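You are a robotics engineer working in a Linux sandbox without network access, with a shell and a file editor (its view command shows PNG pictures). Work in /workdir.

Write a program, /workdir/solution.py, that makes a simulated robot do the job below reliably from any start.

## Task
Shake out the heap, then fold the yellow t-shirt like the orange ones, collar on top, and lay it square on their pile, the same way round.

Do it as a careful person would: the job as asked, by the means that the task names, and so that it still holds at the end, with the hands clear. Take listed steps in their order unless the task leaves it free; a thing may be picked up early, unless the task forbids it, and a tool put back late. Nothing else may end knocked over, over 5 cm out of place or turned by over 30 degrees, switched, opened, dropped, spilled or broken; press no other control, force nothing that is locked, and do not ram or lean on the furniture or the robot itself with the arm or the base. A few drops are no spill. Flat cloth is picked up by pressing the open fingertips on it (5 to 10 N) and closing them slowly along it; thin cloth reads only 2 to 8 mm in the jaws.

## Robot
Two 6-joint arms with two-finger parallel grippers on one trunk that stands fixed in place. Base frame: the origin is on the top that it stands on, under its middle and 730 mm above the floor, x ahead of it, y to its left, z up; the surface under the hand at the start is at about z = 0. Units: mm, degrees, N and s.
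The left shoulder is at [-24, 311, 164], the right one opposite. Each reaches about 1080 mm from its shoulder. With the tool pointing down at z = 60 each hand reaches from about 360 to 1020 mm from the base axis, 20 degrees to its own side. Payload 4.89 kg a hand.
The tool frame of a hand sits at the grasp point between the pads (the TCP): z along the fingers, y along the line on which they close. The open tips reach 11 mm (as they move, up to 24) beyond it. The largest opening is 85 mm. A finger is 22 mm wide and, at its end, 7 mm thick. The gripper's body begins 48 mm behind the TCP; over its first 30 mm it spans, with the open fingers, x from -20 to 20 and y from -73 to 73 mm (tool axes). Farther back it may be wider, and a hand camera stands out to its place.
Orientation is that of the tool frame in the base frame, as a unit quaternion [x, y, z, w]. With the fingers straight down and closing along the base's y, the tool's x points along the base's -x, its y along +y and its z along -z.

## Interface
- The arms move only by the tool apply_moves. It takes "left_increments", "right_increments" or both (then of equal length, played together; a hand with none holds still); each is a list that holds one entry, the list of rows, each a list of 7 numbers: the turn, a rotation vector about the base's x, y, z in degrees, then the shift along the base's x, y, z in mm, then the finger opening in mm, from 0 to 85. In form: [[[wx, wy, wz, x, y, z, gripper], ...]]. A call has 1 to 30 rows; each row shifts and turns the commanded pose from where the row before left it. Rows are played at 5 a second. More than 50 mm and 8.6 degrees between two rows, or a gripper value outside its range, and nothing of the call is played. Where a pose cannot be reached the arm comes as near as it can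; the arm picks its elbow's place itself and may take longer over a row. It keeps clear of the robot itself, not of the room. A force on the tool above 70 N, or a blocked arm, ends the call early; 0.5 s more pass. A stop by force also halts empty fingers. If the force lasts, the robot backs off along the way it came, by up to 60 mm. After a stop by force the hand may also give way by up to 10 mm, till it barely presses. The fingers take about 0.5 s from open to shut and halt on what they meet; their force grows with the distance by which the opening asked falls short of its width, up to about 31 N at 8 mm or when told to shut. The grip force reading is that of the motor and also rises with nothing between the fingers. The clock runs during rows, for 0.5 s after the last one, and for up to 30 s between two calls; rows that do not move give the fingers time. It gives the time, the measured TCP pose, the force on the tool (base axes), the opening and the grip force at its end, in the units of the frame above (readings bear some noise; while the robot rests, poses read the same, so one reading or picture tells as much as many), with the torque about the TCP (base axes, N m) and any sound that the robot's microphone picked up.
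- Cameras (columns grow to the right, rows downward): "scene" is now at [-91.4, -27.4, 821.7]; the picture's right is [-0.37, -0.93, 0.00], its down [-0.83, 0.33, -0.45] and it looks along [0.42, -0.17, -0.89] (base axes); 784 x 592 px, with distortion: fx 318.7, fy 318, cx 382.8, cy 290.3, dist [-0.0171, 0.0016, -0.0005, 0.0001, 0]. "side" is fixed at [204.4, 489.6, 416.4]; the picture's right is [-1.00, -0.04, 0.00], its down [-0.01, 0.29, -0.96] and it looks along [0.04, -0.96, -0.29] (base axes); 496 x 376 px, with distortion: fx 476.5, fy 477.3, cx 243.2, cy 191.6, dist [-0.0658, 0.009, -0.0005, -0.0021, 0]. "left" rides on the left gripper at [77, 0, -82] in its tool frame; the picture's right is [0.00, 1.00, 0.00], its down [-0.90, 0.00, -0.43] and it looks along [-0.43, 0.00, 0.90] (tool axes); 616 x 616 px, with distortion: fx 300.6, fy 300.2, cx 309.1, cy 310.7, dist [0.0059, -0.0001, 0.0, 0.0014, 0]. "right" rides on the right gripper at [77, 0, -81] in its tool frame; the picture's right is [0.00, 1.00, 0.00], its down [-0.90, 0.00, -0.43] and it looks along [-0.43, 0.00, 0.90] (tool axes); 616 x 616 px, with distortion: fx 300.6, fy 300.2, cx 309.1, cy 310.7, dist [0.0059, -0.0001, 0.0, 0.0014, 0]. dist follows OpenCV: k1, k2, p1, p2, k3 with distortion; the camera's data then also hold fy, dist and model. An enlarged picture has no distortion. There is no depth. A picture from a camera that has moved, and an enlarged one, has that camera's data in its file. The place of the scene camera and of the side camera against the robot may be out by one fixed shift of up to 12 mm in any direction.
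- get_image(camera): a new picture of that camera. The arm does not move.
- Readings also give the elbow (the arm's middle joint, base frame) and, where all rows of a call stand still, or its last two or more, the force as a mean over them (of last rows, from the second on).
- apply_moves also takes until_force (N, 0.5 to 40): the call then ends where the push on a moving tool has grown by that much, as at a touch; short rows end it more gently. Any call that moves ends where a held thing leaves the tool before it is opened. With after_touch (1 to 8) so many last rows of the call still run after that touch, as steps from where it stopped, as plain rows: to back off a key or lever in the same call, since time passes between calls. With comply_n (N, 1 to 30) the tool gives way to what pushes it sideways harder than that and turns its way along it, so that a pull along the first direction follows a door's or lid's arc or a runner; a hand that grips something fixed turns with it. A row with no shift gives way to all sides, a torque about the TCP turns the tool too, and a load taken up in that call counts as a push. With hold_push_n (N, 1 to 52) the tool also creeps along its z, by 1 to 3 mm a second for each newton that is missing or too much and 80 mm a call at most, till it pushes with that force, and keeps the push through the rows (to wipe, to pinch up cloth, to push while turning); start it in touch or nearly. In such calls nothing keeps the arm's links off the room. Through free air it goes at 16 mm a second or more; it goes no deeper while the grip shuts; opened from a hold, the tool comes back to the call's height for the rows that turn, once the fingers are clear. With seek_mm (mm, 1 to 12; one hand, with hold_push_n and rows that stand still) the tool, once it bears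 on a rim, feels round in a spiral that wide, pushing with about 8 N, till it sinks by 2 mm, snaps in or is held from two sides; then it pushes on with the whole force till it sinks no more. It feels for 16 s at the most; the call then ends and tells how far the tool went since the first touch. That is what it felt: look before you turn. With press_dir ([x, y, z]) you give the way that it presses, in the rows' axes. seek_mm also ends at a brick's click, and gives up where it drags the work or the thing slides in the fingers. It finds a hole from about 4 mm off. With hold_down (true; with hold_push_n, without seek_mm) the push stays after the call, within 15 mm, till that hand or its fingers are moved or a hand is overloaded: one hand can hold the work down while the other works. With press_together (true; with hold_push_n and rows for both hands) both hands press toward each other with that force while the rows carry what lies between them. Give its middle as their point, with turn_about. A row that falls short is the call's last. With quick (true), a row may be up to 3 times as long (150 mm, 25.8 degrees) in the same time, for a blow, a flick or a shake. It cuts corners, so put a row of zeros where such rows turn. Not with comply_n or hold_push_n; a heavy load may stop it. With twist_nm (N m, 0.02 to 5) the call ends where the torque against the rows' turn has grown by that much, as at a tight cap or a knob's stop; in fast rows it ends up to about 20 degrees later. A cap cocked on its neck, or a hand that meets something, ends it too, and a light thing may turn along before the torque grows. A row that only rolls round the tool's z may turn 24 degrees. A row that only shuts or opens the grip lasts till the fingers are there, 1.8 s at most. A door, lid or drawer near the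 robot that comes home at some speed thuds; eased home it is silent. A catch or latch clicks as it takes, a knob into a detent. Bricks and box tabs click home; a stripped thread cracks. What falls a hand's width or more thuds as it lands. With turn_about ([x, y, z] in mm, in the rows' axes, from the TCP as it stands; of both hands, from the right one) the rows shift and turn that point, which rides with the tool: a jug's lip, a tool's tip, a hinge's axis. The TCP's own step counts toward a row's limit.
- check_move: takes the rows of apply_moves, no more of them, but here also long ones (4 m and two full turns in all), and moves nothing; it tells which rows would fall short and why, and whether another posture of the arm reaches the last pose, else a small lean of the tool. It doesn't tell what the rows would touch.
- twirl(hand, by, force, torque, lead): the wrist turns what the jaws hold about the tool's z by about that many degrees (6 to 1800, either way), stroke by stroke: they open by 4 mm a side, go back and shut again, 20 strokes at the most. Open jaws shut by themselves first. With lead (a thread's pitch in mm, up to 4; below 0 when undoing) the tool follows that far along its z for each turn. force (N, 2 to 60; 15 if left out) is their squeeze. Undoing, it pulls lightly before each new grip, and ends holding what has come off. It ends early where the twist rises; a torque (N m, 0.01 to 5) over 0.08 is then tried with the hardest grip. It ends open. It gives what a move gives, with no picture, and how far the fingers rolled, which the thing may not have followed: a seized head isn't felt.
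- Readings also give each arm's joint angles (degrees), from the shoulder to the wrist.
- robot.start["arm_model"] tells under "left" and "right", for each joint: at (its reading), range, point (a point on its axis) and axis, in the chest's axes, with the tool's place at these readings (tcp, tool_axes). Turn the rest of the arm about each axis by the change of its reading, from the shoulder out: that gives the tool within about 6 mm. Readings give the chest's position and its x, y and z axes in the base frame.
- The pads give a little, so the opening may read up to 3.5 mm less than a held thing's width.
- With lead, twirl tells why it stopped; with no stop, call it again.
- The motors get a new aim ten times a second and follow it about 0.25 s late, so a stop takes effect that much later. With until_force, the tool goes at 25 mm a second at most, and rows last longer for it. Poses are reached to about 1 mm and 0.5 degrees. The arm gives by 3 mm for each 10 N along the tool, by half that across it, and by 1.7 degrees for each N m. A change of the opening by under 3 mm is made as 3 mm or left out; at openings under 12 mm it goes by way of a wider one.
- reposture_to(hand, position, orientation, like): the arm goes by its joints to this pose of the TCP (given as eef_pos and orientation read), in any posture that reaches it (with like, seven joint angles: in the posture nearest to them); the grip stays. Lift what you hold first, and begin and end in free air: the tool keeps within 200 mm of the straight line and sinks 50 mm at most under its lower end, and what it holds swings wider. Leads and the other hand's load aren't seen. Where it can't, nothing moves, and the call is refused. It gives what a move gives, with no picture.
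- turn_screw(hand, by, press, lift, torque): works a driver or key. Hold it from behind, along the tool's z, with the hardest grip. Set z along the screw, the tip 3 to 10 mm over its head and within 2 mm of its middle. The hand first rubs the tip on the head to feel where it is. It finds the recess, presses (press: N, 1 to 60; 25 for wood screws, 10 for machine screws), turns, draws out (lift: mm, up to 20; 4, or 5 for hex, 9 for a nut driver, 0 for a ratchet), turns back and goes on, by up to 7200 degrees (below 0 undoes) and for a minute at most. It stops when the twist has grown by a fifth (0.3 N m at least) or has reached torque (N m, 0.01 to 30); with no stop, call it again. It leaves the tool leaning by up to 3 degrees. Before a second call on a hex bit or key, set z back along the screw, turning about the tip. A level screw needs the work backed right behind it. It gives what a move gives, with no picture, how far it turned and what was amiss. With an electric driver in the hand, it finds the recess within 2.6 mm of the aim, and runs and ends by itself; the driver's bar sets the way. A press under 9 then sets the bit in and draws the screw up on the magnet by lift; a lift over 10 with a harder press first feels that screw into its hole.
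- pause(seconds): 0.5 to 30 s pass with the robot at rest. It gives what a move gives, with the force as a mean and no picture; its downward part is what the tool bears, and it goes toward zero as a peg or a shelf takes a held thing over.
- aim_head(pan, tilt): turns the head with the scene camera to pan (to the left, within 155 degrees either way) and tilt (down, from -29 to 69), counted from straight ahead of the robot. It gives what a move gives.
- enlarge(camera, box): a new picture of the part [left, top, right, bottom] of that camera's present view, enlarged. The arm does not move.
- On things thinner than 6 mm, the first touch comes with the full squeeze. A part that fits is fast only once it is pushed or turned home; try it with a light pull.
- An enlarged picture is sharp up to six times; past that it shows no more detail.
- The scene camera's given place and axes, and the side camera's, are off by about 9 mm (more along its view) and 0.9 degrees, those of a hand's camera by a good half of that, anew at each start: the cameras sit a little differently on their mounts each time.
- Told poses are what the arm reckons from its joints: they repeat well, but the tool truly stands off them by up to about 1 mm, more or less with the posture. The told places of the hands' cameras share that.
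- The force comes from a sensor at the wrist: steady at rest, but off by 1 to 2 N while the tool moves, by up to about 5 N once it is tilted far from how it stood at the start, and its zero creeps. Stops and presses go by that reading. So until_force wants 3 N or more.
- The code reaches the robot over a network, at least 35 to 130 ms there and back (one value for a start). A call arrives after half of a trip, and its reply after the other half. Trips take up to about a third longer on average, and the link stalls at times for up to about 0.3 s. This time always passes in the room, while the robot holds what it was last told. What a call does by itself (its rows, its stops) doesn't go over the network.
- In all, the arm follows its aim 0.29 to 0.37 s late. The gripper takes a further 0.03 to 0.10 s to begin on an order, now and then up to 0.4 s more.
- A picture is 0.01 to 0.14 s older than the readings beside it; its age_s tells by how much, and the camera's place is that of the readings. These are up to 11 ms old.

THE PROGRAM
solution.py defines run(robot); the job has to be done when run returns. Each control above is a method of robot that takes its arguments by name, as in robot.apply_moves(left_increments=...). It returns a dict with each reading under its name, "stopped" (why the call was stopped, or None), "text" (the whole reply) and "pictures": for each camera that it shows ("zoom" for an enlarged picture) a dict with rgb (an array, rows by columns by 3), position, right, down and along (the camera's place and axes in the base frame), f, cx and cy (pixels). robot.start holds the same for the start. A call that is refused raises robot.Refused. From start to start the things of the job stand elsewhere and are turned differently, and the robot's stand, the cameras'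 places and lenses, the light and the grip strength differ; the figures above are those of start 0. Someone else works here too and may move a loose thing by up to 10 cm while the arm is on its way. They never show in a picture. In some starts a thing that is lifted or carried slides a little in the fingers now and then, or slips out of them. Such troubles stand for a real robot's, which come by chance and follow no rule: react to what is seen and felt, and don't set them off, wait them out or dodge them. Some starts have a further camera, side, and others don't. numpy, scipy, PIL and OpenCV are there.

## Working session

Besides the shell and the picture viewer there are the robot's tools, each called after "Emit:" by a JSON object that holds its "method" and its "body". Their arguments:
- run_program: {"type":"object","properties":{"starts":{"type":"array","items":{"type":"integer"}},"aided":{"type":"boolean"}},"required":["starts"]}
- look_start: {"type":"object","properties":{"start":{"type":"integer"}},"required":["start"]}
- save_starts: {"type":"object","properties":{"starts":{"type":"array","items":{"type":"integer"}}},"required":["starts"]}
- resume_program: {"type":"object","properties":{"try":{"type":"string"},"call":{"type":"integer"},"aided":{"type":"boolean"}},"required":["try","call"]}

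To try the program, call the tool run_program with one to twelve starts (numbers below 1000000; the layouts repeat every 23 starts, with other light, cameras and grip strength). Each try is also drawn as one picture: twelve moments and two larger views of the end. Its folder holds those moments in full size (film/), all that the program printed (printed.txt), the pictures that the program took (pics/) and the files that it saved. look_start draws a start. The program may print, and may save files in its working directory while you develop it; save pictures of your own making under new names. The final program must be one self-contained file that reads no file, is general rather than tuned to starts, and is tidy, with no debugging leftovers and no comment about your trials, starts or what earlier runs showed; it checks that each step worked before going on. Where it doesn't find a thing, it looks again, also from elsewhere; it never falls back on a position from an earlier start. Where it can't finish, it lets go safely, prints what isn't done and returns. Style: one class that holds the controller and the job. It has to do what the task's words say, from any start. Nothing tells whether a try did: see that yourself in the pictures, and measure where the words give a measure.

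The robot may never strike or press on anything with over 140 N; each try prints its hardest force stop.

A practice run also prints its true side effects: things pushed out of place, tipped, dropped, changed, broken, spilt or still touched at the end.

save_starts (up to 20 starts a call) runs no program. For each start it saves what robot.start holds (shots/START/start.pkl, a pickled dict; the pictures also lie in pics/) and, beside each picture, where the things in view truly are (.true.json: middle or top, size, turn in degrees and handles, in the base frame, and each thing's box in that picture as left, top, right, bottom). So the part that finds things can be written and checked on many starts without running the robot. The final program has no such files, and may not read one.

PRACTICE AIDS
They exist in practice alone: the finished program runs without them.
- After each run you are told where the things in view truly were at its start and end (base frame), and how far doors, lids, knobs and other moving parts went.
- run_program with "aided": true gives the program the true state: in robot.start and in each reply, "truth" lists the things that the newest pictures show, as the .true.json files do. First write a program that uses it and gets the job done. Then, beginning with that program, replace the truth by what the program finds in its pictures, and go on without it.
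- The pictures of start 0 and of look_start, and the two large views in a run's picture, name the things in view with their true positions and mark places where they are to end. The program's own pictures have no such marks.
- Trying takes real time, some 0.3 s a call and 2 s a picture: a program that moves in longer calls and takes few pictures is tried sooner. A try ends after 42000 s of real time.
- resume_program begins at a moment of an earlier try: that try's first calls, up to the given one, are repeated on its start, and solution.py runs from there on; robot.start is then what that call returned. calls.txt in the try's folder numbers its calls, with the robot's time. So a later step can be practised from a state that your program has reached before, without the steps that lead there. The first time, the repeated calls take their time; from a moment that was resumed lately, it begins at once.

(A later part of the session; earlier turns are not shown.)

```bash
cd /workdir; cat dev/survey.py dev/match.py dev/log.py dev/ids.py dev/e4.py dev/m.sh dev/runmock.py dev/build.py
```

```text
    # ---------------------------------------------------------------- the room

    def table_edge(self, pictures, axis, sign, across):
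        """Where the wood ends and a wall begins, along a base axis."""
        scores = []
        for picture in pictures:
            logs, known = self.top_view(picture)
            hue = 2.5 * logs[..., 1] - 1.5 * logs[..., 0] - logs[..., 2]
            lane = (self.map_xy[..., 1 - axis] > across[0]) & (self.map_xy[..., 1 - axis] < across[1])
            hue = np.where(known & lane & (hue < 0.4), hue, np.nan)
            step = np.roll(hue, 6 * sign, axis) - np.roll(hue, -6 * sign, axis)
            line = np.roll(logs[..., 1], -5 * sign, axis) - logs[..., 1]
            scores.append(np.clip(step, -0.2, 0.2) + 0.15 * np.clip(line, 0, 0.4))
        scores = np.concatenate(scores, 1 - axis)
        profile = np.nansum(scores, 1 - axis) / np.maximum(np.isfinite(scores).sum(1 - axis), 60)
        places = self.map_xy[:, 0, 0] if axis == 0 else self.map_xy[0, :, 1]
        profile[sign * places < 400] = 0
        if profile.max() < 0.06:
            raise Trouble("the edge of the table is not in view")
        near = (np.abs(places - places[profile.argmax()]) < 20) & (profile > 0.6 * profile.max())
        return float(np.average(places[near], weights=profile[near]))

    def find_walls(self, pictures):
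        self.wall_x = self.table_edge(pictures, 0, 1, (-520, 150))
        self.wall_y = self.table_edge(pictures, 1, -1, (220, self.wall_x - 30))

    def find_pile(self, picture, height):
        """Middle, heading of the collar end and size (length, width) of the top orange shirt."""
        colours = self.colours(picture, height)
        orange = self.morph(colours["orange"], cv2.MORPH_OPEN, 7)
        pile = self.hull(self.largest(self.morph(orange, cv2.MORPH_CLOSE, 9)))
        inside = self.morph(pile, cv2.MORPH_ERODE, 21)
        sun, hills = colours["white"] & inside, colours["green"] & inside
        hidden = self.morph(pile, cv2.MORPH_DILATE, 5) & ~colours["known"]
        if pile.sum() * MAP_STEP ** 2 < 25000 or min(sun.sum(), hills.sum()) < 50 or hidden.sum() > 30:
            raise Trouble("the pile is not in full view")
        collar = heading(self.map_xy[sun].mean(0) - self.map_xy[hills].mean(0))
        return self.fit_box(pile, collar)

    def fit_box(self, mask, guess):
        """Middle, heading and size of the rectangle that fits a mask's straight sides best."""
        edge = self.outline(mask)
        best = None
        for angle in guess + np.arange(-15, 15.1, 0.5):
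            frame = np.stack([direction(angle), direction(angle + 90)])
            local = edge @ frame.T
            low, high = np.percentile(local, [2, 98], axis=0)
            middle, sides, error = (low + high) / 2, np.zeros((2, 2)), 0.0
            for axis in (0, 1):
                straight = np.abs(local[:, 1 - axis] - middle[1 - axis]) < 0.4 * (high - low)[1 - axis]
                for end, half in enumerate((local[:, axis] < middle[axis], local[:, axis] >= middle[axis])):
                    values = np.append(local[straight & half, axis], (low, high)[end][axis])
                    sides[end, axis] = np.median(values)
                    error += np.abs(values - sides[end, axis]).mean()
            if best is None or error < best[0]:
                best = error, sides.mean(0) @ frame, float(wrap(angle)), sides[1] - sides[0]
        return best[1:]

    def find_other_heap(self, picture):
        blue = self.largest(self.morph(self.colours(picture, 20.0)["blue"] & (self.map_xy[..., 1] < self.wall_y + 1200),
                                       cv2.MORPH_OPEN, 7))
        if blue.sum() * MAP_STEP ** 2 > 8000:
            middle, radius = cv2.minEnclosingCircle(self.outline(blue).astype(np.float32))
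            self.obstacles["other heap"] = (np.array(middle), 0.9 * radius, 125.0)

    # ---------------------------------------------------------------- the shirt's pattern

    @staticmethod
    def frame(origin, angle):
        """Origin and the rows across, along of a shirt whose collar points to this heading."""
        return np.asarray(origin, float), np.stack([direction(angle - 90), direction(angle)])

    @staticmethod
    def pattern_outline(spacing=6.0):
        """Points round the flat shirt and their outward normals."""
        corners = np.vstack([PATTERN, PATTERN[-2:0:-1] * [-1, 1]])
        points, normals = [], []
        for a, b in zip(corners, np.roll(corners, -1, 0)):
            count = round(np.linalg.norm(b - a) / spacing)
            points.extend(a + np.outer((np.arange(count) + 0.5) / count, b - a))
            normals.extend([unit([b[1] - a[1], a[0] - b[0]])] * count)
        return np.array(points), np.array(normals)

    @staticmethod
    def kinks(line, span):
        """Corners of a closed line and the directions in which they point."""
        back, ahead = unit(np.roll(line, span, 0) - line), unit(np.roll(line, -span, 0) - line)
        sharp = (back * ahead).sum(1)
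        peaks = (sharp > -0.75) & (sharp == ndimage.maximum_filter1d(sharp, span + 3, mode="wrap"))
        return line[peaks], -unit(back + ahead)[peaks]

    def match_pattern(self, mask):
        """Where the flat shirt's outline runs along most of the outline that is seen."""
        inside = mask.astype(np.uint8)
        distance = MAP_STEP * (cv2.distanceTransform(1 - inside, cv2.DIST_L2, 5) - cv2.distanceTransform(inside, cv2.DIST_L2, 5))
        distance = cv2.GaussianBlur(distance, (0, 0), 1.2)
        slope = -unit(np.stack(np.gradient(distance), -1)) @ [1, 1j]
        outline, normals = self.pattern_outline()
        points, facing = outline @ [1, 1j], normals @ [1, 1j]
        own, own_way = (a @ [1, 1j] for a in self.kinks(outline, 4))
        seen, seen_way = (a @ [1, 1j] for a in self.kinks(self.outline(mask), 11))
        if not len(seen):
            return None
        turn = (seen_way[:, None, None] / own_way[:, None] * np.exp([-0.2j, 0.2j])).reshape(-1, 1)
        pivot = np.repeat(seen, 2 * len(own))[:, None]
        local = points - np.tile(np.repeat(own, 2), len(seen))[:, None]
        for width, reach in ((14, 110), (12, 160), (12, 250), (10, 600), (8, 600), (7, 600), (7, 600)):
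            arm = turn * local
            cells = np.rint(self.to_map(np.stack([(pivot + arm).real, (pivot + arm).imag], -1))).astype(int)
            cells = np.clip(cells[..., 1], 0, MAP_SHAPE[0] - 1), np.clip(cells[..., 0], 0, MAP_SHAPE[1] - 1)
            error, normal = distance[cells], turn * facing
            fits = ((slope[cells] * normal.conj()).real > 0.85) * np.exp(-(error / width) ** 2) * (np.abs(local) < reach)
            rates = np.stack([normal.real, normal.imag, (1j * arm * normal.conj()).real / 100], -1)
            weighted = np.swapaxes(rates * fits[..., None], 1, 2)
            step = -np.linalg.solve(weighted @ rates + 0.3 * np.eye(3), weighted @ error[..., None])
            pivot, turn = pivot + step[:, 0] + 1j * step[:, 1], turn * np.exp(0.01j * step[:, 2])
        origin = pivot + turn * (local[:, :1] - points[0])
        cloth = (self.map_xy[::8, ::8][mask[::8, ::8]] @ [1, 1j] - origin) / turn
        across, along = np.abs(cloth.real), cloth.imag
        covered = ((along > -10) & (along < 495 - 0.5 * np.maximum(across - 70, 0))
                   & (across < np.where(along > 260, 285, 185))).mean(1)
        scores = 6 * fits @ np.where(outline[:, 1] > 255, 1.3, 0.7) + 500 * (covered - 1)
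        best = scores.argmax()
        return dict(frame=self.frame([origin[best, 0].real, origin[best, 0].imag], np.angle(turn[best, 0], deg=True) + 90),
                    score=scores[best], points=outline, fits=fits[best] > 0.3)

    @staticmethod
    def agreement(match, low, high):
        """The share of the pattern's outline within a box that is seen in its place."""
        low, high = np.minimum(low, high), np.maximum(low, high)
        return match["fits"][((match["points"] >= low) & (match["points"] <= high)).all(1)].mean()

    def find_tips(self, mask):
        """Points of the outline that stick out: (place, way out, the share of a disc round it that is cloth)."""
        disc = cv2.getStructuringElement(cv2.MORPH_ELLIPSE, (31, 31)).astype(np.float32)
        edge, cloth = self.outline(mask), self.map_xy[mask]
        cols, rows = np.rint(self.to_map(edge)).astype(int).T
        fills = cv2.filter2D(mask.astype(np.float32), -1, disc / disc.sum())[rows, cols]
        fills = ndimage.gaussian_filter1d(fills, 1.5, mode="wrap")
        peaks = (fills < 0.39) & (fills == ndimage.minimum_filter1d(fills, 31, mode="wrap"))
        return [(tip, unit(tip - cloth[np.linalg.norm(cloth - tip, axis=1) < 45].mean(0)), fill)
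                for tip, fill in zip(edge[peaks], fills[peaks])]

    def find_corners(self, mask, match):
        """Hem corners and sleeve tips that stick out near their places: (kind, side) -> (tip, way out, how sure)."""
        origin, axes = match["frame"]
        tips, found = self.find_tips(mask), {}
        for kind, (place, way) in CORNERS.items():
            for side in (-1, 1):
                local = place * [side, 1]
                expected, outward = origin + local @ axes, unit(np.multiply(way, [side, 1]) @ axes)
                for tip, out, _ in tips:
                    miss = np.linalg.norm(tip - expected)
                    sure = max(self.agreement(match, local - 90, local + 90), 0.6) - miss / 200
                    sure -= 0.3 * (1 - out @ outward)
                    if miss < 130 and sure > found.get((kind, side), (0, 0, 0.15))[2]:
                        found[kind, side] = tip, out, sure
        return found

import time, traceback
class Logged(ShirtFolder):
    release_gap=34.; box_tolerance=45.; time_limit=190.; trail=1; edge_inset=16.
    z_depth=15.; z_back=10.; z_speed=200.; waist_inset=18.; waist_opening=40.; pile_lead=35.; peel=0.; final_tilt=20.; final_z=20.
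    def note(self,*a):
        with open('log.txt','a') as f: print(*[np.round(x,2).tolist() if isinstance(x,(np.ndarray,float,np.floating)) else x for x in a],file=f)
    n=0
    def call(self,name,**k):
        t=time.time(); r=super().call(name,**k); self.n+=1
        o={a:b for a,b in k.items() if 'increments' not in a and a!='quick'}
        rows=[len(b[0]) for a,b in k.items() if 'increments' in a][:1]
        text=[l for l in r.get('text','').split('\n') if l and not l.startswith(('left_','right_','clock','chest','head pan','truth'))]
        self.note(f"#{self.n} t={r.get('clock')} real={time.time()-t:.0f} {name} {rows} {o}", 'STOP '+str(r['stopped']) if r.get('stopped') else '', ' | '.join(text)[:400] if name=='apply_moves' else '')
        if name=='apply_moves':
            for h in HANDS:
                if h+'_increments' in k: self.note('     ',h,self.pose(h).round().astype(int).tolist(),'F',self.force(h),'gap',self.gap(h))
        return r
    def check_gaps(self,hand,gaps,rows):
        if gaps.min()<5:
            i=gaps.argmin(); k=int(np.argmin([p[i].min() for p in self.parts])); name=(['joint','wallx','wally','table','self','mast']+list(self.obstacles)+['arm'])[k]; j=int(self.parts[k][i].argmin())
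            self.note('      tight',hand,round(float(gaps.min())),name,divmod(j,18) if name=='arm' else divmod(j,10) if name=='self' else j,'row',int(i),'of',len(rows),rows[i].round().astype(int).tolist())
        super().check_gaps(hand,gaps,rows)
    plans=[]
    def plan(self,routes):
        p=super().plan(routes); self.plans.append({h:(p[h][:,:6] if h in p else self.pose(h)[None]).round(1).tolist() for h in HANDS}); return p
    def match_pattern(self,mask):
        m=super().match_pattern(mask)
        if m: self.note('match',round(m['score']),m['frame'][0].round(),round(heading(m['frame'][1][1]),1),{k:(v[0].round().tolist(),round(float(v[2]),2)) for k,v in self.find_corners(mask,m).items()})
        return m
    def pinch(self,grasps,*a,**k):
        self.note('pinch',{h:g.place.round().tolist() for h,g in grasps.items()}); super().pinch(grasps,*a,**k)
    def hang(self,*a):
        r=super().hang(*a); self.note('span',r[0]); return r
for _n in ('shake_out','lay_out','fold_sides','stack','set_down'):
    def _w(self,*a,_n=_n): self.note('==',_n,self.state['clock']); return getattr(ShirtFolder,_n)(self,*a)
    setattr(Logged,_n,_w)
IDS={0: (388.5, 381.1, 319), 1: (387.7, 350.8, 352), 2: (561.1, 366.7, 396), 3: (385.8, 510.5, 357), 4: (386.6, 340.1, 380), 5: (475.2, 357.1, 326), 6: (388.0, 424.3, 412), 7: (558.3, 405.9, 362), 8: (560.0, 379.4, 317), 9: (560.8, 485.1, 315), 10: (474.3, 414.7, 347), 11: (473.6, 468.6, 319), 12: (560.7, 330.0, 349), 13: (474.5, 461.6, 317), 14: (386.4, 329.0, 326), 15: (561.0, 474.0, 315), 16: (388.6, 340.4, 380), 17: (474.7, 381.3, 352), 18: (387.2, 309.4, 333), 19: (474.6, 337.3, 370), 20: (385.3, 453.9, 375), 21: (470.9, 440.0, 356), 22: (557.0, 455.9, 315), 23: (474.0, 334.5, 384), 24: (388.2, 374.9, 364), 25: (559.4, 346.2, 344)}
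def start_id(st):
    k=(st["left_eef_pos"][0],st["right_eef_pos"][0],round(st["pictures"]["scene"]["f"]))
    return min(IDS,key=lambda i:sum(abs(a-b) for a,b in zip(IDS[i],k)))

class Exp(Logged):
    lays=0
    def pic(self,c): return self.call('get_image',camera=c)['pictures'][c]
    def views(self):
        self.pic('scene')
        if 'side' in self.robot.start['pictures']: self.pic('side')
    def locate_pile(self):
        super().locate_pile(); self.note('pile',*self.pile)
    def shake_and_string_out(self):
        r=super().shake_and_string_out(); self.note('trailing',*r); return r
    def play(self,inc,**o):
        r=super().play(inc,**o)
        if 'until_force' in o: self.views()
        if 'hold_push_n' in o and len(inc)==2:
            for h in inc: self.pic(h)
        return r
    def go_and_look(self):
        if self.sides_folded and self.holds('left') and self.holds('right'):
            for c in ('left','right'): self.pic(c)
            self.views()
        super().go_and_look()

def run(robot):
    f=Exp(robot); sid=start_id(robot.start); f.note('START',sid)
    for k,v in VARIANTS.get(sid,{}).items(): setattr(f,k,v)
    try:
        f.call('aim_head',pan=-20,tilt=55)
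        f.job(); f.pic('left'); f.pic('right'); print('done',f.stacked,f.state['clock'])
    except Exception as e:
        f.note(traceback.format_exc()); print('FAIL',f.state.get('clock'),repr(e)[:100])
    f.views()
    import json; json.dump(f.plans,open('plans.json','w')); f.plans.clear()
VARIANTS={}
#!/bin/bash
# usage: m.sh EXP starts...
cd /workdir; e=$1; shift
python3 dev/build.py tmp/sol.py head ctl survey match job log ids $e && echo "$@" | tr ' ' '\n' | OMP_NUM_THREADS=1 OPENBLAS_NUM_THREADS=1 xargs -P2 -I{} python3 dev/runmock.py tmp/sol.py {}
import sys,os,importlib.util,time
sys.path[:0]=['/workdir/dev','/workdir/tmp']
from mock import Mock
spec=importlib.util.spec_from_file_location('sol',sys.argv[1]); m=importlib.util.module_from_spec(spec); spec.loader.exec_module(m)
for a in sys.argv[2:]:
    s,_,seed=a.partition(':'); out=f'/workdir/tmp/mock{s}'; r=Mock(int(s),out,seed=int(seed or 0)); os.chdir(out)
    if os.path.exists('log.txt'): os.remove('log.txt')
    t=time.time(); print(a,end=' '); m.run(r); print('   real',round(time.time()-t),'clock',round(r.clock))
import sys
parts=sys.argv[2:]
open(sys.argv[1],'w').write(''.join(open(f'/workdir/dev/{p}.py').read() for p in parts))
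```

```bash
cd /workdir; cat dev/mock.py; cat tmp/looks.py; cat dev/layouts.json | head -c 3000
```

```text
"""Rough local stand-in for the robot: PBD single-sheet cloth, flat-shaded pictures. Only for catching bugs."""
import numpy as np, cv2, pickle, json, time, os, math
from scipy.spatial.transform import Rotation as Rot
import sys; sys.path.insert(0,'/workdir/tmp')
from geo import project, ray
HALF=[(0,0),(168,0),(175,286),(216,266),(279,352),(220,400),(156,436),(74,468),(60,481),(0,471)]
POLY=np.array(HALF+[(-a,b) for a,b in HALF[::-1][1:-1]],np.float32)
class Refused(Exception): pass
class Cloth:
    def __init__(s,h=22.):
        from scipy.spatial import Delaunay
        pts=[]
        for a,b in zip(POLY,np.roll(POLY,-1,0)):
            n=max(1,round(np.linalg.norm(b-a)/h)); pts+=[a+(b-a)*i/n for i in range(n)]
        for j,v in enumerate(np.arange(0,500,h*.866)):
            for u in np.arange(-300,300,h)+h/2*(j%2):
                if cv2.pointPolygonTest(POLY,(float(u),float(v)),True)>h*.55: pts.append((u,v))
        s.uv=np.array(pts,float); T=Delaunay(s.uv).simplices
        ar=lambda t:(s.uv[t[1]]-s.uv[t[0]])[0]*(s.uv[t[2]]-s.uv[t[0]])[1]-(s.uv[t[1]]-s.uv[t[0]])[1]*(s.uv[t[2]]-s.uv[t[0]])[0]
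        s.T=np.array([t if ar(t)>0 else t[::-1] for t in T if cv2.pointPolygonTest(POLY,tuple(map(float,s.uv[t].mean(0))),True)>1])
        E={}
        for t in s.T:
            for i in range(3): E.setdefault(tuple(sorted((t[i],t[(i+1)%3]))),[]).append(t[(i+2)%3])
        s.E=np.array(list(E)); s.L=np.linalg.norm(s.uv[s.E[:,0]]-s.uv[s.E[:,1]],axis=1)
        import scipy.sparse as sp
        n=len(s.uv); m=len(s.E)
        s.D=sp.csr_matrix((np.r_[np.ones(m),-np.ones(m)],(np.r_[np.arange(m),np.arange(m)],np.r_[s.E[:,0],s.E[:,1]])),shape=(m,n))
        r=[];c=[];v=[];k=0
        for e,o in E.items():
            if len(o)==2:
                ids=[*e,*o]; w=np.linalg.svd(np.vstack([s.uv[ids].T-s.uv[ids].mean(0)[:,None],np.ones(4)]))[2][-1]
                r+=[k]*4;c+=ids;v+=list(w);k+=1
        B=sp.csr_matrix((v,(r,c)),shape=(k,n)); s.K=(B.T@B).tocsr()
        s.mu=0.7; s.damp=0.975; s.dt=1/100; s.ks=60.; s.kb=0.25; s.pins={}; s.fac={}
        s.key=[int(np.argmin(np.linalg.norm(s.uv-p,axis=1))) for p in [(-168,0),(168,0),(-279,352),(279,352),(0,471)]]
        s.layer=np.zeros(n); s.t=0
    def solver(s,ids):
        import scipy.sparse as sp, scipy.sparse.linalg as sl
        k=tuple(ids)
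        if k not in s.fac:
            d=np.ones(len(s.uv)); d[list(ids)]+=300
            s.fac={k:sl.splu((sp.diags(d)+s.ks*s.D.T@s.D+s.kb*s.K).tocsc())}
        return s.fac[k]
    def step(s,targets,floor,wx,wy):
        s.t+=s.dt; x0=s.x; s.v*=s.damp; s.v[:,2]-=9810*s.dt
        y=x0+s.v*s.dt; ids=[i for h in s.pins for i in s.pins[h][0]]; S=s.solver(ids); x=y.copy(); f=floor(x0)+2
        ext=np.zeros_like(x) if not hasattr(s,'ext') else s.ext
        for it in range(6):
            d=s.D@x; d*=(s.L/np.maximum(np.linalg.norm(d,axis=1),1e-6))[:,None]
            rhs=y+s.ks*(s.D.T@d)+ext
            for h,(I,off) in s.pins.items(): rhs[I]+=300*(targets[h]+off)
            x=S.solve(rhs)
            ext[:,2]=np.maximum(ext[:,2]+(f-x[:,2]),0)
            t=ext[:,:2]-(x-x0)[:,:2]; n=np.linalg.norm(t,axis=1); ext[:,:2]=t*np.minimum(1,s.mu*ext[:,2]/np.maximum(n,1e-9))[:,None]
        s.ext=ext; x[:,0]=np.minimum(x[:,0],wx-2); x[:,1]=np.maximum(x[:,1],wy+2); x[:,2]=np.maximum(x[:,2],f-3)
        s.v=(x-x0)/s.dt; s.x=x; up=x[:,2]>f+12; s.layer[up]=s.t
class Mock:
    Refused=Refused
    def __init__(s,start,out=None,aided=True,seed=0,slips=()):
        s.out=out; s.aided=aided; s.n=0; s.rng=np.random.default_rng(seed+start); s.slips=list(slips)
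        if out: os.makedirs(out,exist_ok=True); os.system(f'rm -f {out}/*.png')
        s.start=pickle.load(open(f'/workdir/shots/{start}/start.pkl','rb')); st=s.start
        s.L=json.load(open('/workdir/dev/layouts.json'))[str(start%23)]
        s.wx,s.wy=s.L['wall']; s.p={};s.R={};s.g={};s.mount={}; s.clock=0.
        for h in('left','right'):
            s.p[h]=np.array(st[h+'_eef_pos']); s.R[h]=Rot.from_quat(st[h+'_orientation']).as_matrix(); s.g[h]=85.
            c=st['pictures'][h]; s.mount[h]={k:s.R[h].T@(c[k]-(s.p[h] if k=='position' else 0)) for k in('position','right','down','along')}
        c=s.c=Cloth(); hc=np.array(s.L['heap']); a=s.rng.uniform(0,6.28)
        q=(c.uv-[0,235])@np.array([[np.cos(a),np.sin(a)],[-np.sin(a),np.cos(a)]])
        c.x=np.c_[q*0.38+hc,45+40*np.sin(q[:,0]/22)*np.cos(q[:,1]/25)]; c.v=np.zeros_like(c.x); s.asleep=True; s.rest=0
        s.F={h:np.zeros(3) for h in s.p}
        if aided: s.start['truth']=s.truth()
    def floor(s,x):
        px,py,a=s.L['pile']; a=np.radians(a); d=x[:,:2]-[px,py]; u=d@[np.cos(a),np.sin(a)]; v=d@[-np.sin(a),np.cos(a)]
        return 47*np.clip(np.minimum(135-abs(u),120-abs(v))/14,0,1)
    def truth(s):
        c=s.c; k=c.x[c.key].round().tolist(); px,py,a=s.L['pile']
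        return [dict(name='yellow t-shirt',centre=c.x.mean(0).round().tolist(),own_corners=k[:4],neck=k[4],lies_open=0.5),dict(name='folded orange t-shirt',centre=[px,py,37],yaw=a-90,size=[215,244,21])]
    def tip(s,h): return s.p[h]+24*s.R[h][:,2]
    def read(s,stopped=None):
        r=dict(stopped=stopped,text='',clock=round(s.clock,1),pictures={})
        for h in s.p:
            r[h+'_eef_pos']=s.p[h].round(1).tolist(); r[h+'_orientation']=Rot.from_matrix(s.R[h]).as_quat().round(3).tolist(); r[h+'_force']=s.F[h].tolist()
            r[h+'_finger_gap']=max(s.g[h],3.5) if h in s.c.pins else s.g[h]; r[h+'_grasp_force']=20. if s.g[h]<1 else 0.
        return r
    def sim(s,T,a=None):
        c=s.c; b={h:s.tip(h) for h in s.p}; a=a or b; n=round(T/c.dt); s.clock+=T
        if c.pins: s.asleep=False; s.rest=0
        if s.asleep: return
        for i in range(n): c.step({h:a[h]+(b[h]-a[h])*(i+1)/n for h in b},s.floor,s.wx,s.wy)
        s.rest+=T
        if s.rest>1.2: s.asleep=True; c.v*=0
    def apply_moves(s,left_increments=None,right_increments=None,quick=False,until_force=None,hold_push_n=None,press_dir=None,**kw):
        rows={h:np.array(r[0],float) for h,r in(('left',left_increments),('right',right_increments)) if r is not None}
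        n={len(r) for r in rows.values()}; k=3 if quick else 1
        assert len(n)==1 and 1<=max(n)<=30 and not(quick and hold_push_n)
        for r in rows.values():
            assert np.isfinite(r).all()
            if np.linalg.norm(r[:,:3],axis=1).max()>8.6*k or np.linalg.norm(r[:,3:6],axis=1).max()>50*k or r[:,6].min()<0 or r[:,6].max()>85: raise Refused('row too long')
        stopped=None; c=s.c
        for i in range(max(n)):
            a={h:s.tip(h) for h in s.p}; T=0.2
            for h,r in rows.items():
                s.p[h]=s.p[h]+r[i,3:6]; R=Rot.from_rotvec(r[i,:3],degrees=True).as_matrix(); s.R[h]=R@s.R[h]
                if h in c.pins: c.pins[h]=(c.pins[h][0],c.pins[h][1]@R.T)
                if hold_push_n: s.p[h][2]-=np.clip(s.tip(h)[2]-s.floor(s.tip(h)[None])[0]-2,0,4)
                if until_force: T=max(T,np.linalg.norm(r[i,3:6])/25)
                if r[i,6]<1 and s.g[h]>=1:
                    t=s.tip(h); d=c.x-t; I=np.where((np.hypot(d[:,0],d[:,1])<21)&(d[:,2]>-(25 if t[2]<100 else 10))&(d[:,2]<60))[0]
                    if len(I): c.pins[h]=(I,d[I]*[1,1,0])
                if r[i,6]>8: c.pins.pop(h,None)
                if not r[i,:6].any() and r[i,6]!=s.g[h]: T=0.5
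                s.g[h]=r[i,6]
            s.sim(T,a)
            if s.slips and s.clock>s.slips[0] and c.pins and c.x[:,2].max()>150:
                s.slips.pop(0); c.pins.pop(list(c.pins)[0]); stopped='the held thing left the tool'; break
            if until_force and len(c.pins)==2:
                (I,o),(J,p)=c.pins['left'],c.pins['right']
                if (np.linalg.norm(c.x[I][:,None]-c.x[J],axis=-1)-np.linalg.norm(c.uv[I][:,None]-c.uv[J],axis=-1)).max()>4: stopped='touch'; break
        s.sim(0.5); s.n+=1
        return s.read(stopped)
    def pause(s,seconds): s.sim(seconds); s.n+=1; return s.read()
    def aim_head(s,pan,tilt): s.sim(1.); s.n+=1; return s.read()
    def check_move(s,**k): return s.read()
    def render(s,cam):
        p=dict(s.start['pictures'][cam])
        if cam in s.p:
            for k,v in s.mount[cam].items(): p[k]=s.R[cam]@v+(s.p[cam] if k=='position' else 0)
        H,W=p['rgb'].shape[:2]; im=np.zeros((H,W,3),np.uint8); im[:]=(150,130,100)
        def poly(P,col,sub=1):
            P=np.array(P,float)
            if sub>1: P=np.vstack([a+(b-a)*np.arange(sub)[:,None]/sub for a,b in zip(P,np.roll(P,-1,0))])
            q=P-p['position']; z=q@p['along']; P=P[z>0.35*np.linalg.norm(q,axis=1)]
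            if len(P)>2: cv2.fillPoly(im,[(project(p,P)*8).astype(np.int32)],col,shift=3)
        for i in range(8):
            for j in range(12):
                x0,y0=s.wx-93.75*i,s.wy+100*j; poly([(x0,y0,0),(x0-94,y0,0),(x0-94,y0+100,0),(x0,y0+100,0)],(125,92,72))
        px,py,a=s.L['pile']; a=np.radians(a); M=np.array([[np.cos(a),np.sin(a)],[-np.sin(a),np.cos(a)]])
        def pp(P,z,col): poly(np.c_[np.array(P)@M+[px,py],np.full(len(P),z)],col,6)
        box=lambda a,b:[(a,b),(a,-b),(-a,-b),(-a,b)]; circ=lambda x,y,r:[(x+r*np.cos(t),y+r*np.sin(t)) for t in np.arange(0,6.28,.4)]
        pp(box(150,125),6,(215,215,215))
        for z in(10,20,30,40): pp(box(115,103),z,(205,125,78))
        pp(circ(-10,0,30),45,(240,238,235)); pp([(-20,0),(-90,55),(-90,-55)],45,(85,112,90))
        for z,r in((0,125),(60,90),(110,40)): poly([(*q,z) for q in circ(s.wx-148,s.wy+993,r)],(70,90,130))
        c=s.c; X=c.x[c.T]; nrm=np.cross(X[:,1]-X[:,0],X[:,2]-X[:,0]); front=((p['position']-X[:,0])*nrm).sum(1)>0
        fl=s.floor(c.x); order=np.argsort(np.maximum((c.x[:,2]-fl)[c.T].mean(1),12)*1e3+c.layer[c.T].mean(1))
        U=(project(p,c.x)*8).astype(np.int32); ok=((c.x-p['position'])@p['along']>30)[c.T].all(1); m=c.uv[c.T].mean(1)
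        for t in order:
            if not ok[t]: continue
            col=(190,160,72)
            if front[t]:
                if np.hypot(m[t,0],m[t,1]-338)<30: col=(240,238,235)
                elif 267<m[t,1]<335-abs(m[t,0])*1.15: col=(85,112,90)
            cv2.fillConvexPoly(im,U[c.T[t]],col,shift=3)
        for h in s.p:
            for k in np.arange(8,260,14):
                for side in(-1,1):
                    q=s.tip(h)-s.R[h][:,2]*(k+(10 if s.g[h]>70 else 0))+s.R[h][:,1]*side*((s.g[h]/2+5) if k<90 else 15); z=(q-p['position'])@p['along']
                    if z>45: cv2.circle(im,tuple(project(p,q).astype(int).tolist()),int(p['f']*(9 if k<100 else 30)/z),(35,34,33),-1)
        p['rgb']=np.clip(im+s.rng.normal(0,2,im.shape),0,255).astype(np.uint8); return p
    def get_image(s,camera):
        p=s.render(camera); s.n+=1; s.clock+=0.1; r=s.read(); r['pictures']={camera:p}
        if s.aided: r['truth']=s.truth()
        if s.out: cv2.imwrite(f'{s.out}/{s.n:03d}_{camera}.png',p['rgb'][:,:,::-1])
        return r
    def enlarge(s,camera,box):
        r=s.get_image(camera); r['pictures']={'zoom':r['pictures'][camera]}; return r
import sys,re,glob,os,numpy as np,cv2
sys.path.insert(0,'/workdir/tmp')
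from geo import *; from mont import mont
def events(d):
    """(call no, camera, picture file, following notes)"""
    L=open(d+'/log.txt').read().split('\n'); ev=[]; files=sorted(glob.glob(d+'/pics/*.png')); files=[f for f in files if not os.path.basename(f).startswith('000')]
    k=0;t=0
    for i,l in enumerate(L):
        m=re.match(r'#(\d+) t=([\d.]+)',l)
        if m: t=float(m.group(2))
        m=re.match(r"#(\d+) .*get_image.*'camera': '(\w+)'",l)
        if m:
            notes=[]
            for x in L[i+1:]:
                if x.startswith('#'): break
                notes.append(x)
            ev.append(dict(n=int(m.group(1)),cam=m.group(2),file=files[k] if k<len(files) else None,notes=notes,t=t)); k+=1
    return ev
def view(e,xr=(80,680),yr=(-680,200),z=4):
    im=ortho(load_pic(e['file']),z,xr,yr,1.6)
    for x in e['notes']:
        if x.startswith('pinch'):
            for h,p in eval(x[6:]).items(): cv2.circle(im,(int((yr[1]-p[1])/1.6),int((xr[1]-p[0])/1.6)),7,(0,0,255) if h=='right' else (255,0,0),2)
    return im
if __name__=='__main__':
    run=sys.argv[1]; kind=sys.argv[2]; ims=[];lab=[]
    for s in sys.argv[3:]:
        for e in events(f'/workdir/runs/{run}_start{s}'):
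            n=' '.join(e['notes'])
            if e['file'] and (('L' in kind and re.search('match|box',n)) or ('T' in kind and 'trailing' in n)):
                ims.append(view(e)); m=re.search(r'match (\d+)',n); lab.append(f"{s} t{e['t']:.0f} "+(m.group(1) if m else 'tr'))
    mont(ims,'/workdir/tmp/m1.png',5,390,lab)
{"0": {"wall": [650.0, -660.0], "heap": [283.0, -137.0], "type": "A", "pile": [248.0, 127.0, 2.0]}, "1": {"wall": [500.0, -710.0], "heap": [113.0, -169.0], "type": "B", "pile": [65, 215, -2]}, "2": {"wall": [650.0, -660.0], "heap": [263.0, -119.0], "type": "B", "pile": [274.0, 109.0, 2.0]}, "3": {"wall": [650.0, -660.0], "heap": [263.0, -119.0], "type": "B", "pile": [232.0, 190.0, 0.0]}, "4": {"wall": [500.0, -710.0], "heap": [113.0, -169.0], "type": "B", "pile": [60, 200, 0]}, "5": {"wall": [650.0, -660.0], "heap": [283.0, -137.0], "type": "A", "pile": [241.0, 142.0, 8.0]}, "6": {"wall": [650.0, -660.0], "heap": [283.0, -137.0], "type": "A", "pile": [193, 220, 0]}, "7": {"wall": [650.0, -660.0], "heap": [263.0, -119.0], "type": "B", "pile": [207, 169, 3]}, "8": {"wall": [650.0, -660.0], "heap": [263.0, -119.0], "type": "B", "pile": [230.0, 216.0, -4.0]}, "9": {"wall": [650.0, -660.0], "heap": [283.0, -137.0], "type": "A", "pile": [226, 205, 15]}, "10": {"wall": [650.0, -660.0], "heap": [283.0, -137.0], "type": "A", "pile": [244.0, 128.0, 0.0]}, "11": {"wall": [600.0, -710.0], "heap": [233.0, -187.0], "type": "A", "pile": [135, 210, 3]}, "12": {"wall": [650.0, -660.0], "heap": [283.0, -137.0], "type": "A", "pile": [237, 152, 2]}, "13": {"wall": [600.0, -610.0], "heap": [233.0, -87.0], "type": "A", "pile": [160, 215, 3]}, "14": {"wall": [650.0, -660.0], "heap": [283.0, -137.0], "type": "A", "pile": [267.0, 136.0, -1.0]}, "15": {"wall": [650.0, -660.0], "heap":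 [283.0, -137.0], "type": "A", "pile": [217, 193, 3]}, "16": {"wall": [650.0, -660.0], "heap": [283.0, -137.0], "type": "A", "pile": [225.0, 174.0, 1.0]}, "17": {"wall": [650.0, -660.0], "heap": [263.0, -119.0], "type": "B", "pile": [236.0, 183.0, -6.0]}, "18": {"wall": [600.0, -710.0], "heap": [213.0, -169.0], "type": "B", "pile": [140, 210, 0]}, "19": {"wall": [600.0, -710.0], "heap": [233.0, -187.0], "type": "A", "pile": [140, 210, 0]}, "20": {"wall": [650.0, -660.0], "heap": [263.0, -119.0], "type": "B", "pile": [218.0, 207.0, 4.0]}, "21": {"wall": [600.0, -610.0], "heap": [213.0, -69.0], "type": "B", "pile": [160, 215, 0]}, "22": {"wall": [650.0, -610.0], "heap": [283.0, -87.0], "type": "A", "pile": [219.0, 180.0, 9.0]}}
```

View /workdir/start0/pics/000_scene.png

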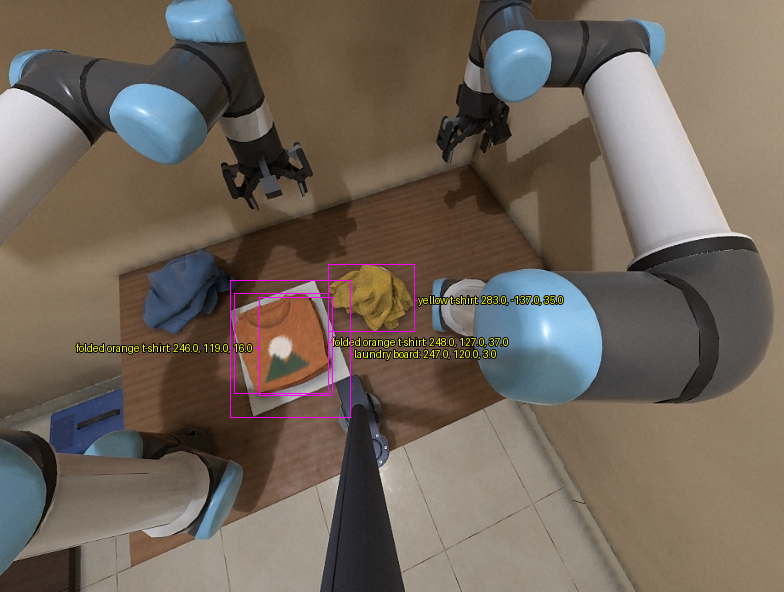

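```bash
cd /workdir; time dev/m.sh e4 0 9 13 2 2>&1 | tail; for s in 0 9 13 2; do echo "--- $s"; grep -E "==|TROUBLE|hold|box|span|trailing|Error|tight|match|pile" tmp/mock$s/log.txt | cut -c1-170 | head -50; done
```

```text
9 FAIL 65.4 IndexError('invalid index to scalar variable.')
   real 5 clock 66
0 FAIL 64.6 IndexError('invalid index to scalar variable.')
   real 5 clock 65
13 FAIL 49.9 IndexError('invalid index to scalar variable.')
   real 4 clock 50
2 FAIL 49.5 IndexError('invalid index to scalar variable.')
   real 5 clock 50
--- 0
pile [248.16, 126.65] 2.12 [231.02, 207.01]
match 225 [125.0, 197.0] -87.0 {('sleeve', -1): ([392.0, -80.0], 0.21)}
== shake_out 2.1
#6 t=6.3 real=0 apply_moves [10] {'hold_push_n': 7.0}  
trailing [452.0, -78.0] [-0.76, 0.65] 453.27
#11 t=21.2 real=0 apply_moves [10] {'hold_push_n': 7.0}  
trailing [508.0, -78.0] [-0.6, 0.8] 449.58
#16 t=35.9 real=0 apply_moves [10] {'hold_push_n': 7.0}  
trailing [440.0, -112.0] [-0.21, 0.98] 421.56
#21 t=50.4 real=0 apply_moves [10] {'hold_push_n': 7.0}  
trailing [560.0, -70.0] [0.06, 1.0] 460.11
#25 t=60.8 real=0 apply_moves [10] {'hold_push_n': 7.0}  
== lay_out 60.8
    self.shake_out(mask, match)
    def _w(self,*a,_n=_n): self.note('==',_n,self.state['clock']); return getattr(ShirtFolder,_n)(self,*a)
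    def _w(self,*a,_n=_n): self.note('==',_n,self.state['clock']); return getattr(ShirtFolder,_n)(self,*a)
    span = self.hang(np.array([middle, y]), height)
    r=super().hang(*a); self.note('span',r[0]); return r
IndexError: invalid index to scalar variable.
--- 9
pile [226.22, 205.29] 14.83 [231.16, 207.22]
match 257 [581.0, 68.0] -174.1 {('sleeve', -1): ([258.0, -244.0], 0.87)}
== shake_out 2.3
#6 t=6.5 real=0 apply_moves [10] {'hold_push_n': 7.0}  
trailing [370.0, -106.0] [-0.57, 0.82] 454.31
#11 t=21.4 real=0 apply_moves [10] {'hold_push_n': 7.0}  
trailing [522.0, -116.0] [0.74, 0.67] 424.15
#16 t=36.3 real=0 apply_moves [10] {'hold_push_n': 7.0}  
trailing [628.0, -146.0] [0.67, 0.74] 412.51
#21 t=51.2 real=0 apply_moves [10] {'hold_push_n': 7.0}  
trailing [458.0, -38.0] [0.37, 0.93] 503.97
#25 t=62.0 real=0 apply_moves [10] {'hold_push_n': 7.0}  
== lay_out 62.0
    self.shake_out(mask, match)
    def _w(self,*a,_n=_n): self.note('==',_n,self.state['clock']); return getattr(ShirtFolder,_n)(self,*a)
    def _w(self,*a,_n=_n): self.note('==',_n,self.state['clock']); return getattr(ShirtFolder,_n)(self,*a)
    span = self.hang(np.array([middle, y]), height)
    r=super().hang(*a); self.note('span',r[0]); return r
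IndexError: invalid index to scalar variable.
--- 13
pile [160.01, 214.83] 2.97 [231.52, 207.14]
match 255 [-72.0, 161.0] -14.0 {('sleeve', 1): ([202.0, -194.0], 0.88)}
== shake_out 2.3
#6 t=6.5 real=0 apply_moves [10] {'hold_push_n': 7.0}  
trailing [290.0, -104.0] [-1.0, -0.07] 416.79
#11 t=21.4 real=0 apply_moves [10] {'hold_push_n': 7.0}  
trailing [398.0, -32.0] [-0.55, 0.83] 457.86
#16 t=36.1 real=0 apply_moves [10] {'hold_push_n': 7.0}  
trailing [466.0, -2.0] [-0.37, 0.93] 484.13
#20 t=46.7 real=0 apply_moves [10] {'hold_push_n': 7.0}  
== lay_out 46.7
    self.shake_out(mask, match)
    def _w(self,*a,_n=_n): self.note('==',_n,self.state['clock']); return getattr(ShirtFolder,_n)(self,*a)
    def _w(self,*a,_n=_n): self.note('==',_n,self.state['clock']); return getattr(ShirtFolder,_n)(self,*a)
    span = self.hang(np.array([middle, y]), height)
    r=super().hang(*a); self.note('span',r[0]); return r
IndexError: invalid index to scalar variable.
--- 2
pile [273.88, 109.12] 2.13 [230.65, 207.38]
match 212 [-88.0, -189.0] 40.3 {('sleeve', 1): ([356.0, -176.0], 0.8)}
== shake_out 2.3
#6 t=6.5 real=0 apply_moves [10] {'hold_push_n': 7.0}  
trailing [498.0, -130.0] [-0.45, 0.89] 405.55
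#11 t=21.2 real=0 apply_moves [10] {'hold_push_n': 7.0}  
trailing [574.0, -94.0] [0.37, 0.93] 447.04
#16 t=35.9 real=0 apply_moves [10] {'hold_push_n': 7.0}  
trailing [638.0, -70.0] [0.35, 0.94] 484.44
#20 t=46.5 real=0 apply_moves [10] {'hold_push_n': 7.0}  
== lay_out 46.5
    self.shake_out(mask, match)
    def _w(self,*a,_n=_n): self.note('==',_n,self.state['clock']); return getattr(ShirtFolder,_n)(self,*a)
    def _w(self,*a,_n=_n): self.note('==',_n,self.state['clock']); return getattr(ShirtFolder,_n)(self,*a)
    span = self.hang(np.array([middle, y]), height)
    r=super().hang(*a); self.note('span',r[0]); return r
IndexError: invalid index to scalar variable.
real	0m10.577s
user	0m19.793s
sys	0m0.869s
```

```bash
cd /workdir; sed -i "s/self.note('span',r\[0\]); return r/self.note('span',r); return r/" dev/log.py; time dev/m.sh e4 0 9 13 2 2>&1 | tail; for s in 0 9 13 2; do echo "--- $s"; grep -E "==|TROUBLE|^hold|box|span|trailing|Error|tight|match|pile" tmp/mock$s/log.txt | cut -c1-170 | head -50; done
```

```text
0 done False 221.1
   real 19 clock 221
/workdir/dev/mock.py:147: RuntimeWarning: invalid value encountered in cast
  U=(project(p,c.x)*8).astype(np.int32); ok=((c.x-p['position'])@p['along']>30)[c.T].all(1); m=c.uv[c.T].mean(1)
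/workdir/dev/mock.py:147: RuntimeWarning: invalid value encountered in cast
  U=(project(p,c.x)*8).astype(np.int32); ok=((c.x-p['position'])@p['along']>30)[c.T].all(1); m=c.uv[c.T].mean(1)
2 done False 198.6
   real 17 clock 199
13 done False 239.0
   real 21 clock 239
--- 0
pile [248.16, 126.65] 2.12 [231.02, 207.01]
match 225 [125.0, 197.0] -87.0 {('sleeve', -1): ([392.0, -80.0], 0.21)}
== shake_out 2.1
trailing [452.0, -78.0] [-0.76, 0.65] 453.27
trailing [508.0, -78.0] [-0.6, 0.8] 449.58
trailing [440.0, -112.0] [-0.21, 0.98] 421.56
trailing [560.0, -70.0] [0.06, 1.0] 460.11
== lay_out 60.8
span 484.28
match 796 [272.0, -310.0] 5.4 {('hem', -1): ([258.0, -144.0], 0.99), ('hem', 1): ([292.0, -482.0], 0.93), ('sleeve', -1): ([596.0, -6.0], 0.53), ('sleeve', 1): ([584.0, -
== shake_out 71.9
trailing [444.0, -116.0] [-0.93, -0.38] 416.86
trailing [620.0, -96.0] [-0.12, 0.99] 445.08
trailing [610.0, -74.0] [0.42, 0.91] 464.19
== lay_out 116.3
span 461.87
match 1097 [662.0, -67.0] -136.4 {('sleeve', -1): ([618.0, -472.0], 0.36), ('sleeve', 1): ([216.0, -112.0], 0.93)}
== shake_out 126.8
trailing [482.0, -104.0] [-0.46, 0.89] 424.4
TROUBLE the right hand holds no cloth
== set_down 147.2
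match 339 [875.0, -413.0] 161.8 {('sleeve', -1): ([480.0, -554.0], 0.45)}
== shake_out 150.0
trailing [460.0, -88.0] [0.5, 0.87] 442.43
trailing [622.0, -122.0] [0.86, 0.51] 420.47
trailing [616.0, -114.0] [0.66, 0.76] 426.74
trailing [466.0, -60.0] [-0.23, 0.97] 469.62
== lay_out 210.1
span 481.87
--- 9
pile [226.22, 205.29] 14.83 [231.16, 207.22]
match 257 [581.0, 68.0] -174.1 {('sleeve', -1): ([258.0, -244.0], 0.87)}
== shake_out 2.3
trailing [370.0, -106.0] [-0.57, 0.82] 454.31
trailing [522.0, -116.0] [0.74, 0.67] 424.15
trailing [628.0, -146.0] [0.67, 0.74] 412.51
trailing [458.0, -38.0] [0.37, 0.93] 503.97
== lay_out 62.0
span 498.96
match 1132 [720.0, -416.0] 144.9 {('sleeve', -1): ([274.0, -444.0], 0.94), ('sleeve', 1): ([598.0, 6.0], 0.64)}
== shake_out 72.7
trailing [502.0, -28.0] [0.12, 0.99] 511.78
== lay_out 88.1
span 503.24
match 784 [227.0, -273.0] 1.5 {('hem', -1): ([226.0, -104.0], 0.95), ('sleeve', -1): ([592.0, -4.0], 0.35), ('sleeve', 1): ([592.0, -506.0], 0.38)}
== shake_out 99.0
trailing [478.0, -62.0] [-0.55, 0.83] 478.58
trailing [454.0, -70.0] [-0.42, 0.91] 472.53
trailing [456.0, -74.0] [-0.67, 0.74] 468.37
== lay_out 143.2
span 467.15
match 370 [842.0, -197.0] -172.9 {('sleeve', -1): ([528.0, -518.0], 0.64), ('sleeve', 1): ([546.0, 28.0], 0.16)}
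== shake_out 153.7
trailing [556.0, -58.0] [0.09, 1.0] 484.53
trailing [628.0, -70.0] [0.74, 0.68] 485.67
== lay_out 184.3
span 487.01
--- 13
pile [160.01, 214.83] 2.97 [231.52, 207.14]
match 255 [-72.0, 161.0] -14.0 {('sleeve', 1): ([202.0, -194.0], 0.88)}
== shake_out 2.3
trailing [290.0, -104.0] [-1.0, -0.07] 416.79
trailing [398.0, -32.0] [-0.55, 0.83] 457.86
trailing [466.0, -2.0] [-0.37, 0.93] 484.13
== lay_out 46.7
span 477.39
      tight right 0 mast 14 row 0 of 19 [342, -441, 390, -54, 20, -10, 0]
match 354 [782.0, -350.0] 160.4 {('sleeve', 1): ([546.0, 66.0], 0.42)}
== shake_out 56.8
trailing [458.0, 28.0] [-0.58, 0.81] 514.07
== lay_out 72.5
span 507.27
match 1115 [634.0, -369.0] 136.4 {('hem', -1): ([542.0, -464.0], 0.34), ('sleeve', -1): ([188.0, -328.0], 0.97), ('sleeve', 1): ([544.0, 56.0], 0.41)}
hold False -1 False
== lay_out 87.2
span 423.26
match 559 [429.0, -398.0] 90.6 {('hem', 1): ([550.0, -392.0], 0.23), ('sleeve', -1): ([176.0, -82.0], 0.37)}
== shake_out 97.3
trailing [504.0, 26.0] [0.75, 0.66] 514.28
== lay_out 113.0
span 531.25
match 1121 [618.0, -355.0] 142.0 {('hem', -1): ([526.0, -492.0], 0.54), ('sleeve', -1): ([168.0, -356.0], 0.99), ('sleeve', 1): ([514.0, 68.0], 0.55)}
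hold False -1 False
== lay_out 128.7
span 440.66
match 680 [399.0, -380.0] 87.0 {('hem', -1): ([270.0, -350.0], 0.38), ('hem', 1): ([566.0, -390.0], 0.99)}
hold False -1 True
== lay_out 143.4
span 418.84
match 1222 [363.0, -388.0] 95.6 {('hem', 1): ([530.0, -374.0], 0.95), ('sleeve', 1): ([594.0, 2.0], 0.66)}
hold True 1 True
== fold_sides 158.3
span 424.7
match 405 [360.0, -399.0] 91.6 {('hem', 1): ([524.0, -390.0], 0.94)}
== shake_out 168.6
trailing [522.0, -254.0] [0.65, 0.76] 241.07
trailing [524.0, -156.0] [0.68, 0.74] 336.8
trailing [522.0, -62.0] [0.62, 0.78] 429.0
trailing [500.0, -14.0] [0.66, 0.75] 474.0
== lay_out 228.4
span 486.97
--- 2
pile [273.88, 109.12] 2.13 [230.65, 207.38]
match 212 [-88.0, -189.0] 40.3 {('sleeve', 1): ([356.0, -176.0], 0.8)}
== shake_out 2.3
trailing [498.0, -130.0] [-0.45, 0.89] 405.55
trailing [574.0, -94.0] [0.37, 0.93] 447.04
trailing [638.0, -70.0] [0.35, 0.94] 484.44
== lay_out 46.5
span 469.28
match 356 [729.0, -443.0] 148.9 {('sleeve', 1): ([574.0, 6.0], 0.42)}
== shake_out 56.8
trailing [410.0, -62.0] [-0.66, 0.75] 482.72
trailing [502.0, -58.0] [0.81, 0.59] 477.54
trailing [618.0, -126.0] [0.71, 0.7] 425.09
trailing [558.0, -90.0] [0.35, 0.94] 448.8
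== lay_out 117.2
span 477.72
match 293 [681.0, -55.0] -115.9 {('hem', 1): ([538.0, 10.0], 0.64), ('sleeve', 1): ([292.0, -256.0], 0.51)}
== shake_out 128.3
trailing [380.0, -84.0] [-0.88, 0.47] 468.24
trailing [478.0, -84.0] [-0.39, 0.92] 452.25
trailing [512.0, -32.0] [-0.54, 0.84] 503.55
== lay_out 172.9
span 499.56
match 914 [694.0, -426.0] 138.8 {('hem', -1): ([576.0, -540.0], 0.53), ('sleeve', 1): ([590.0, -6.0], 0.42)}
hold False -1 False
== lay_out 188.0
span 419.08
real	0m39.873s
user	1m13.363s
sys	0m2.241s
```

```bash
cd /workdir; cat tmp/late.py | head -60; cat tmp/geo.py tmp/mont.py
```

```text
from side import *
import json
def late(start,kb=.05,mu=.7,damp=.965,**var):
    r=Mock(start); f=m.Exp(r); f.wall_x,f.wall_y=r.wx,r.wy; notes=[]
    f.note=lambda *a: notes.append(' '.join(str(np.round(x,1).tolist() if isinstance(x,(np.ndarray,float,np.floating)) else x) for x in a))
    for k,v in var.items(): setattr(f,k,v)
    f.go_and_look(); f.locate_pile(); x0=r.wx-65-f.half_width(); flat(r,x0,f.hem_place(x0),kb,mu,damp,fold=f.half_width()); r.c.uv[:,0]*=1; f.folds=1
    f.find_shirt=lambda p,g=f.find_shirt:(g(p)[0],np.zeros(1))
    ims=[]
    for k in range(3):
        try: done=f.next_step()
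        except m.Trouble as e: notes.append('TROUBLE '+str(e)); break
        f.go_and_look(); ims.append(draw(r,450 if done else 150))
        if done: break
    while len(ims)<3: ims.append(np.zeros((330,400,3),np.uint8))
    print(start,round(r.clock),*[n[:130] for n in notes if n.startswith(('TROU','      tight','box','side fold'))],sep='\n   ')
    return ims,f
if __name__=='__main__':
    ims=[];lab=[]
    for s in sys.argv[2:]:
        for var in eval(sys.argv[1]):
            i,f=late(int(s),**var); ims+=i; lab+=[s]*3
    json.dump(f.plans,open('/workdir/tmp/plans_late.json','w'))
    mont(ims,'/workdir/tmp/m1.png',6,310,lab)
import numpy as np, cv2, pickle, json
def load_pic(path):
    d=json.load(open(path.replace('.png','.json')))
    p={k:(np.array(v) if isinstance(v,list) else v) for k,v in d.items()}
    p['rgb']=cv2.imread(path)[:,:,::-1].copy()
    return p
def project(p,P):
    P=np.asarray(P,float)-p['position']
    z=P@p['along']; x=P@p['right']/z; y=P@p['down']/z
    if 'dist' in p:
        k1,k2,p1,p2,k3=p['dist']; r2=x*x+y*y
        g=1+k1*r2+k2*r2*r2+k3*r2**3
        x,y=x*g+2*p1*x*y+p2*(r2+2*x*x), y*g+p1*(r2+2*y*y)+2*p2*x*y
    u=p['f']*x+p['cx']; v=p.get('fy',p['f'])*y+p['cy']
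    u=np.where(z>1,u,-1e4)
    return np.stack([u,v],-1)
def ray(p,uv):
    uv=np.asarray(uv,float).reshape(-1,1,2)
    K=np.array([[p['f'],0,p['cx']],[0,p.get('fy',p['f']),p['cy']],[0,0,1]])
    n=cv2.undistortPoints(uv,K,np.array(p.get('dist',np.zeros(5)),float)).reshape(-1,2)
    return n[:,:1]*p['right']+n[:,1:]*p['down']+p['along']
def onplane(p,uv,z=0):
    d=ray(p,uv); t=(z-p['position'][2])/d[:,2]
    return p['position']+d*t[:,None]
def ortho(p,z=0,xr=(-250,750),yr=(-850,750),s=1.5,grid=True):
    xs=np.arange(xr[1],xr[0],-s); ys=np.arange(yr[1],yr[0],-s)
    Y,X=np.meshgrid(ys,xs)
    uv=project(p,np.stack([X,Y,np.full_like(X,z)],-1)).astype(np.float32)
    im=cv2.remap(p['rgb'][:,:,::-1],uv[...,0],uv[...,1],cv2.INTER_LINEAR)
    if grid:
        o=im.copy()
        for x in range(-1000,1000,100):
            r=int((xr[1]-x)/s); cv2.line(o,(0,r),(im.shape[1],r),(255,255,255),1); cv2.putText(im,str(x),(2,r-2),0,0.4,(0,255,255),1)
        for y in range(-1000,1000,100):
            c=int((yr[1]-y)/s); cv2.line(o,(c,0),(c,im.shape[0]),(255,255,255),1); cv2.putText(im,str(y),(c+2,im.shape[0]-4),0,0.4,(0,255,255),1)
        im=cv2.addWeighted(im,0.8,o,0.2,0)
    return im
import sys, cv2, numpy as np
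def mont(files, out, cols=4, w=480, labels=None):
    ims=[]
    for i,f in enumerate(files):
        im=cv2.imread(f) if isinstance(f,str) else f
        h=int(im.shape[0]*w/im.shape[1]); im=cv2.resize(im,(w,h),interpolation=cv2.INTER_AREA)
        cv2.putText(im,str(labels[i]) if labels else (f[-28:] if isinstance(f,str) else str(i)),(4,16),0,0.5,(0,255,255),1)
        ims.append(im)
    H=max(i.shape[0] for i in ims)
    ims=[np.pad(i,((0,H-i.shape[0]),(0,0),(0,0))) for i in ims]
    while len(ims)%cols: ims.append(np.zeros_like(ims[0]))
    cv2.imwrite(out,np.vstack([np.hstack(ims[i:i+cols]) for i in range(0,len(ims),cols)]))
if __name__=='__main__':
    mont(sys.argv[4:],sys.argv[1],int(sys.argv[2]),int(sys.argv[3]))
```

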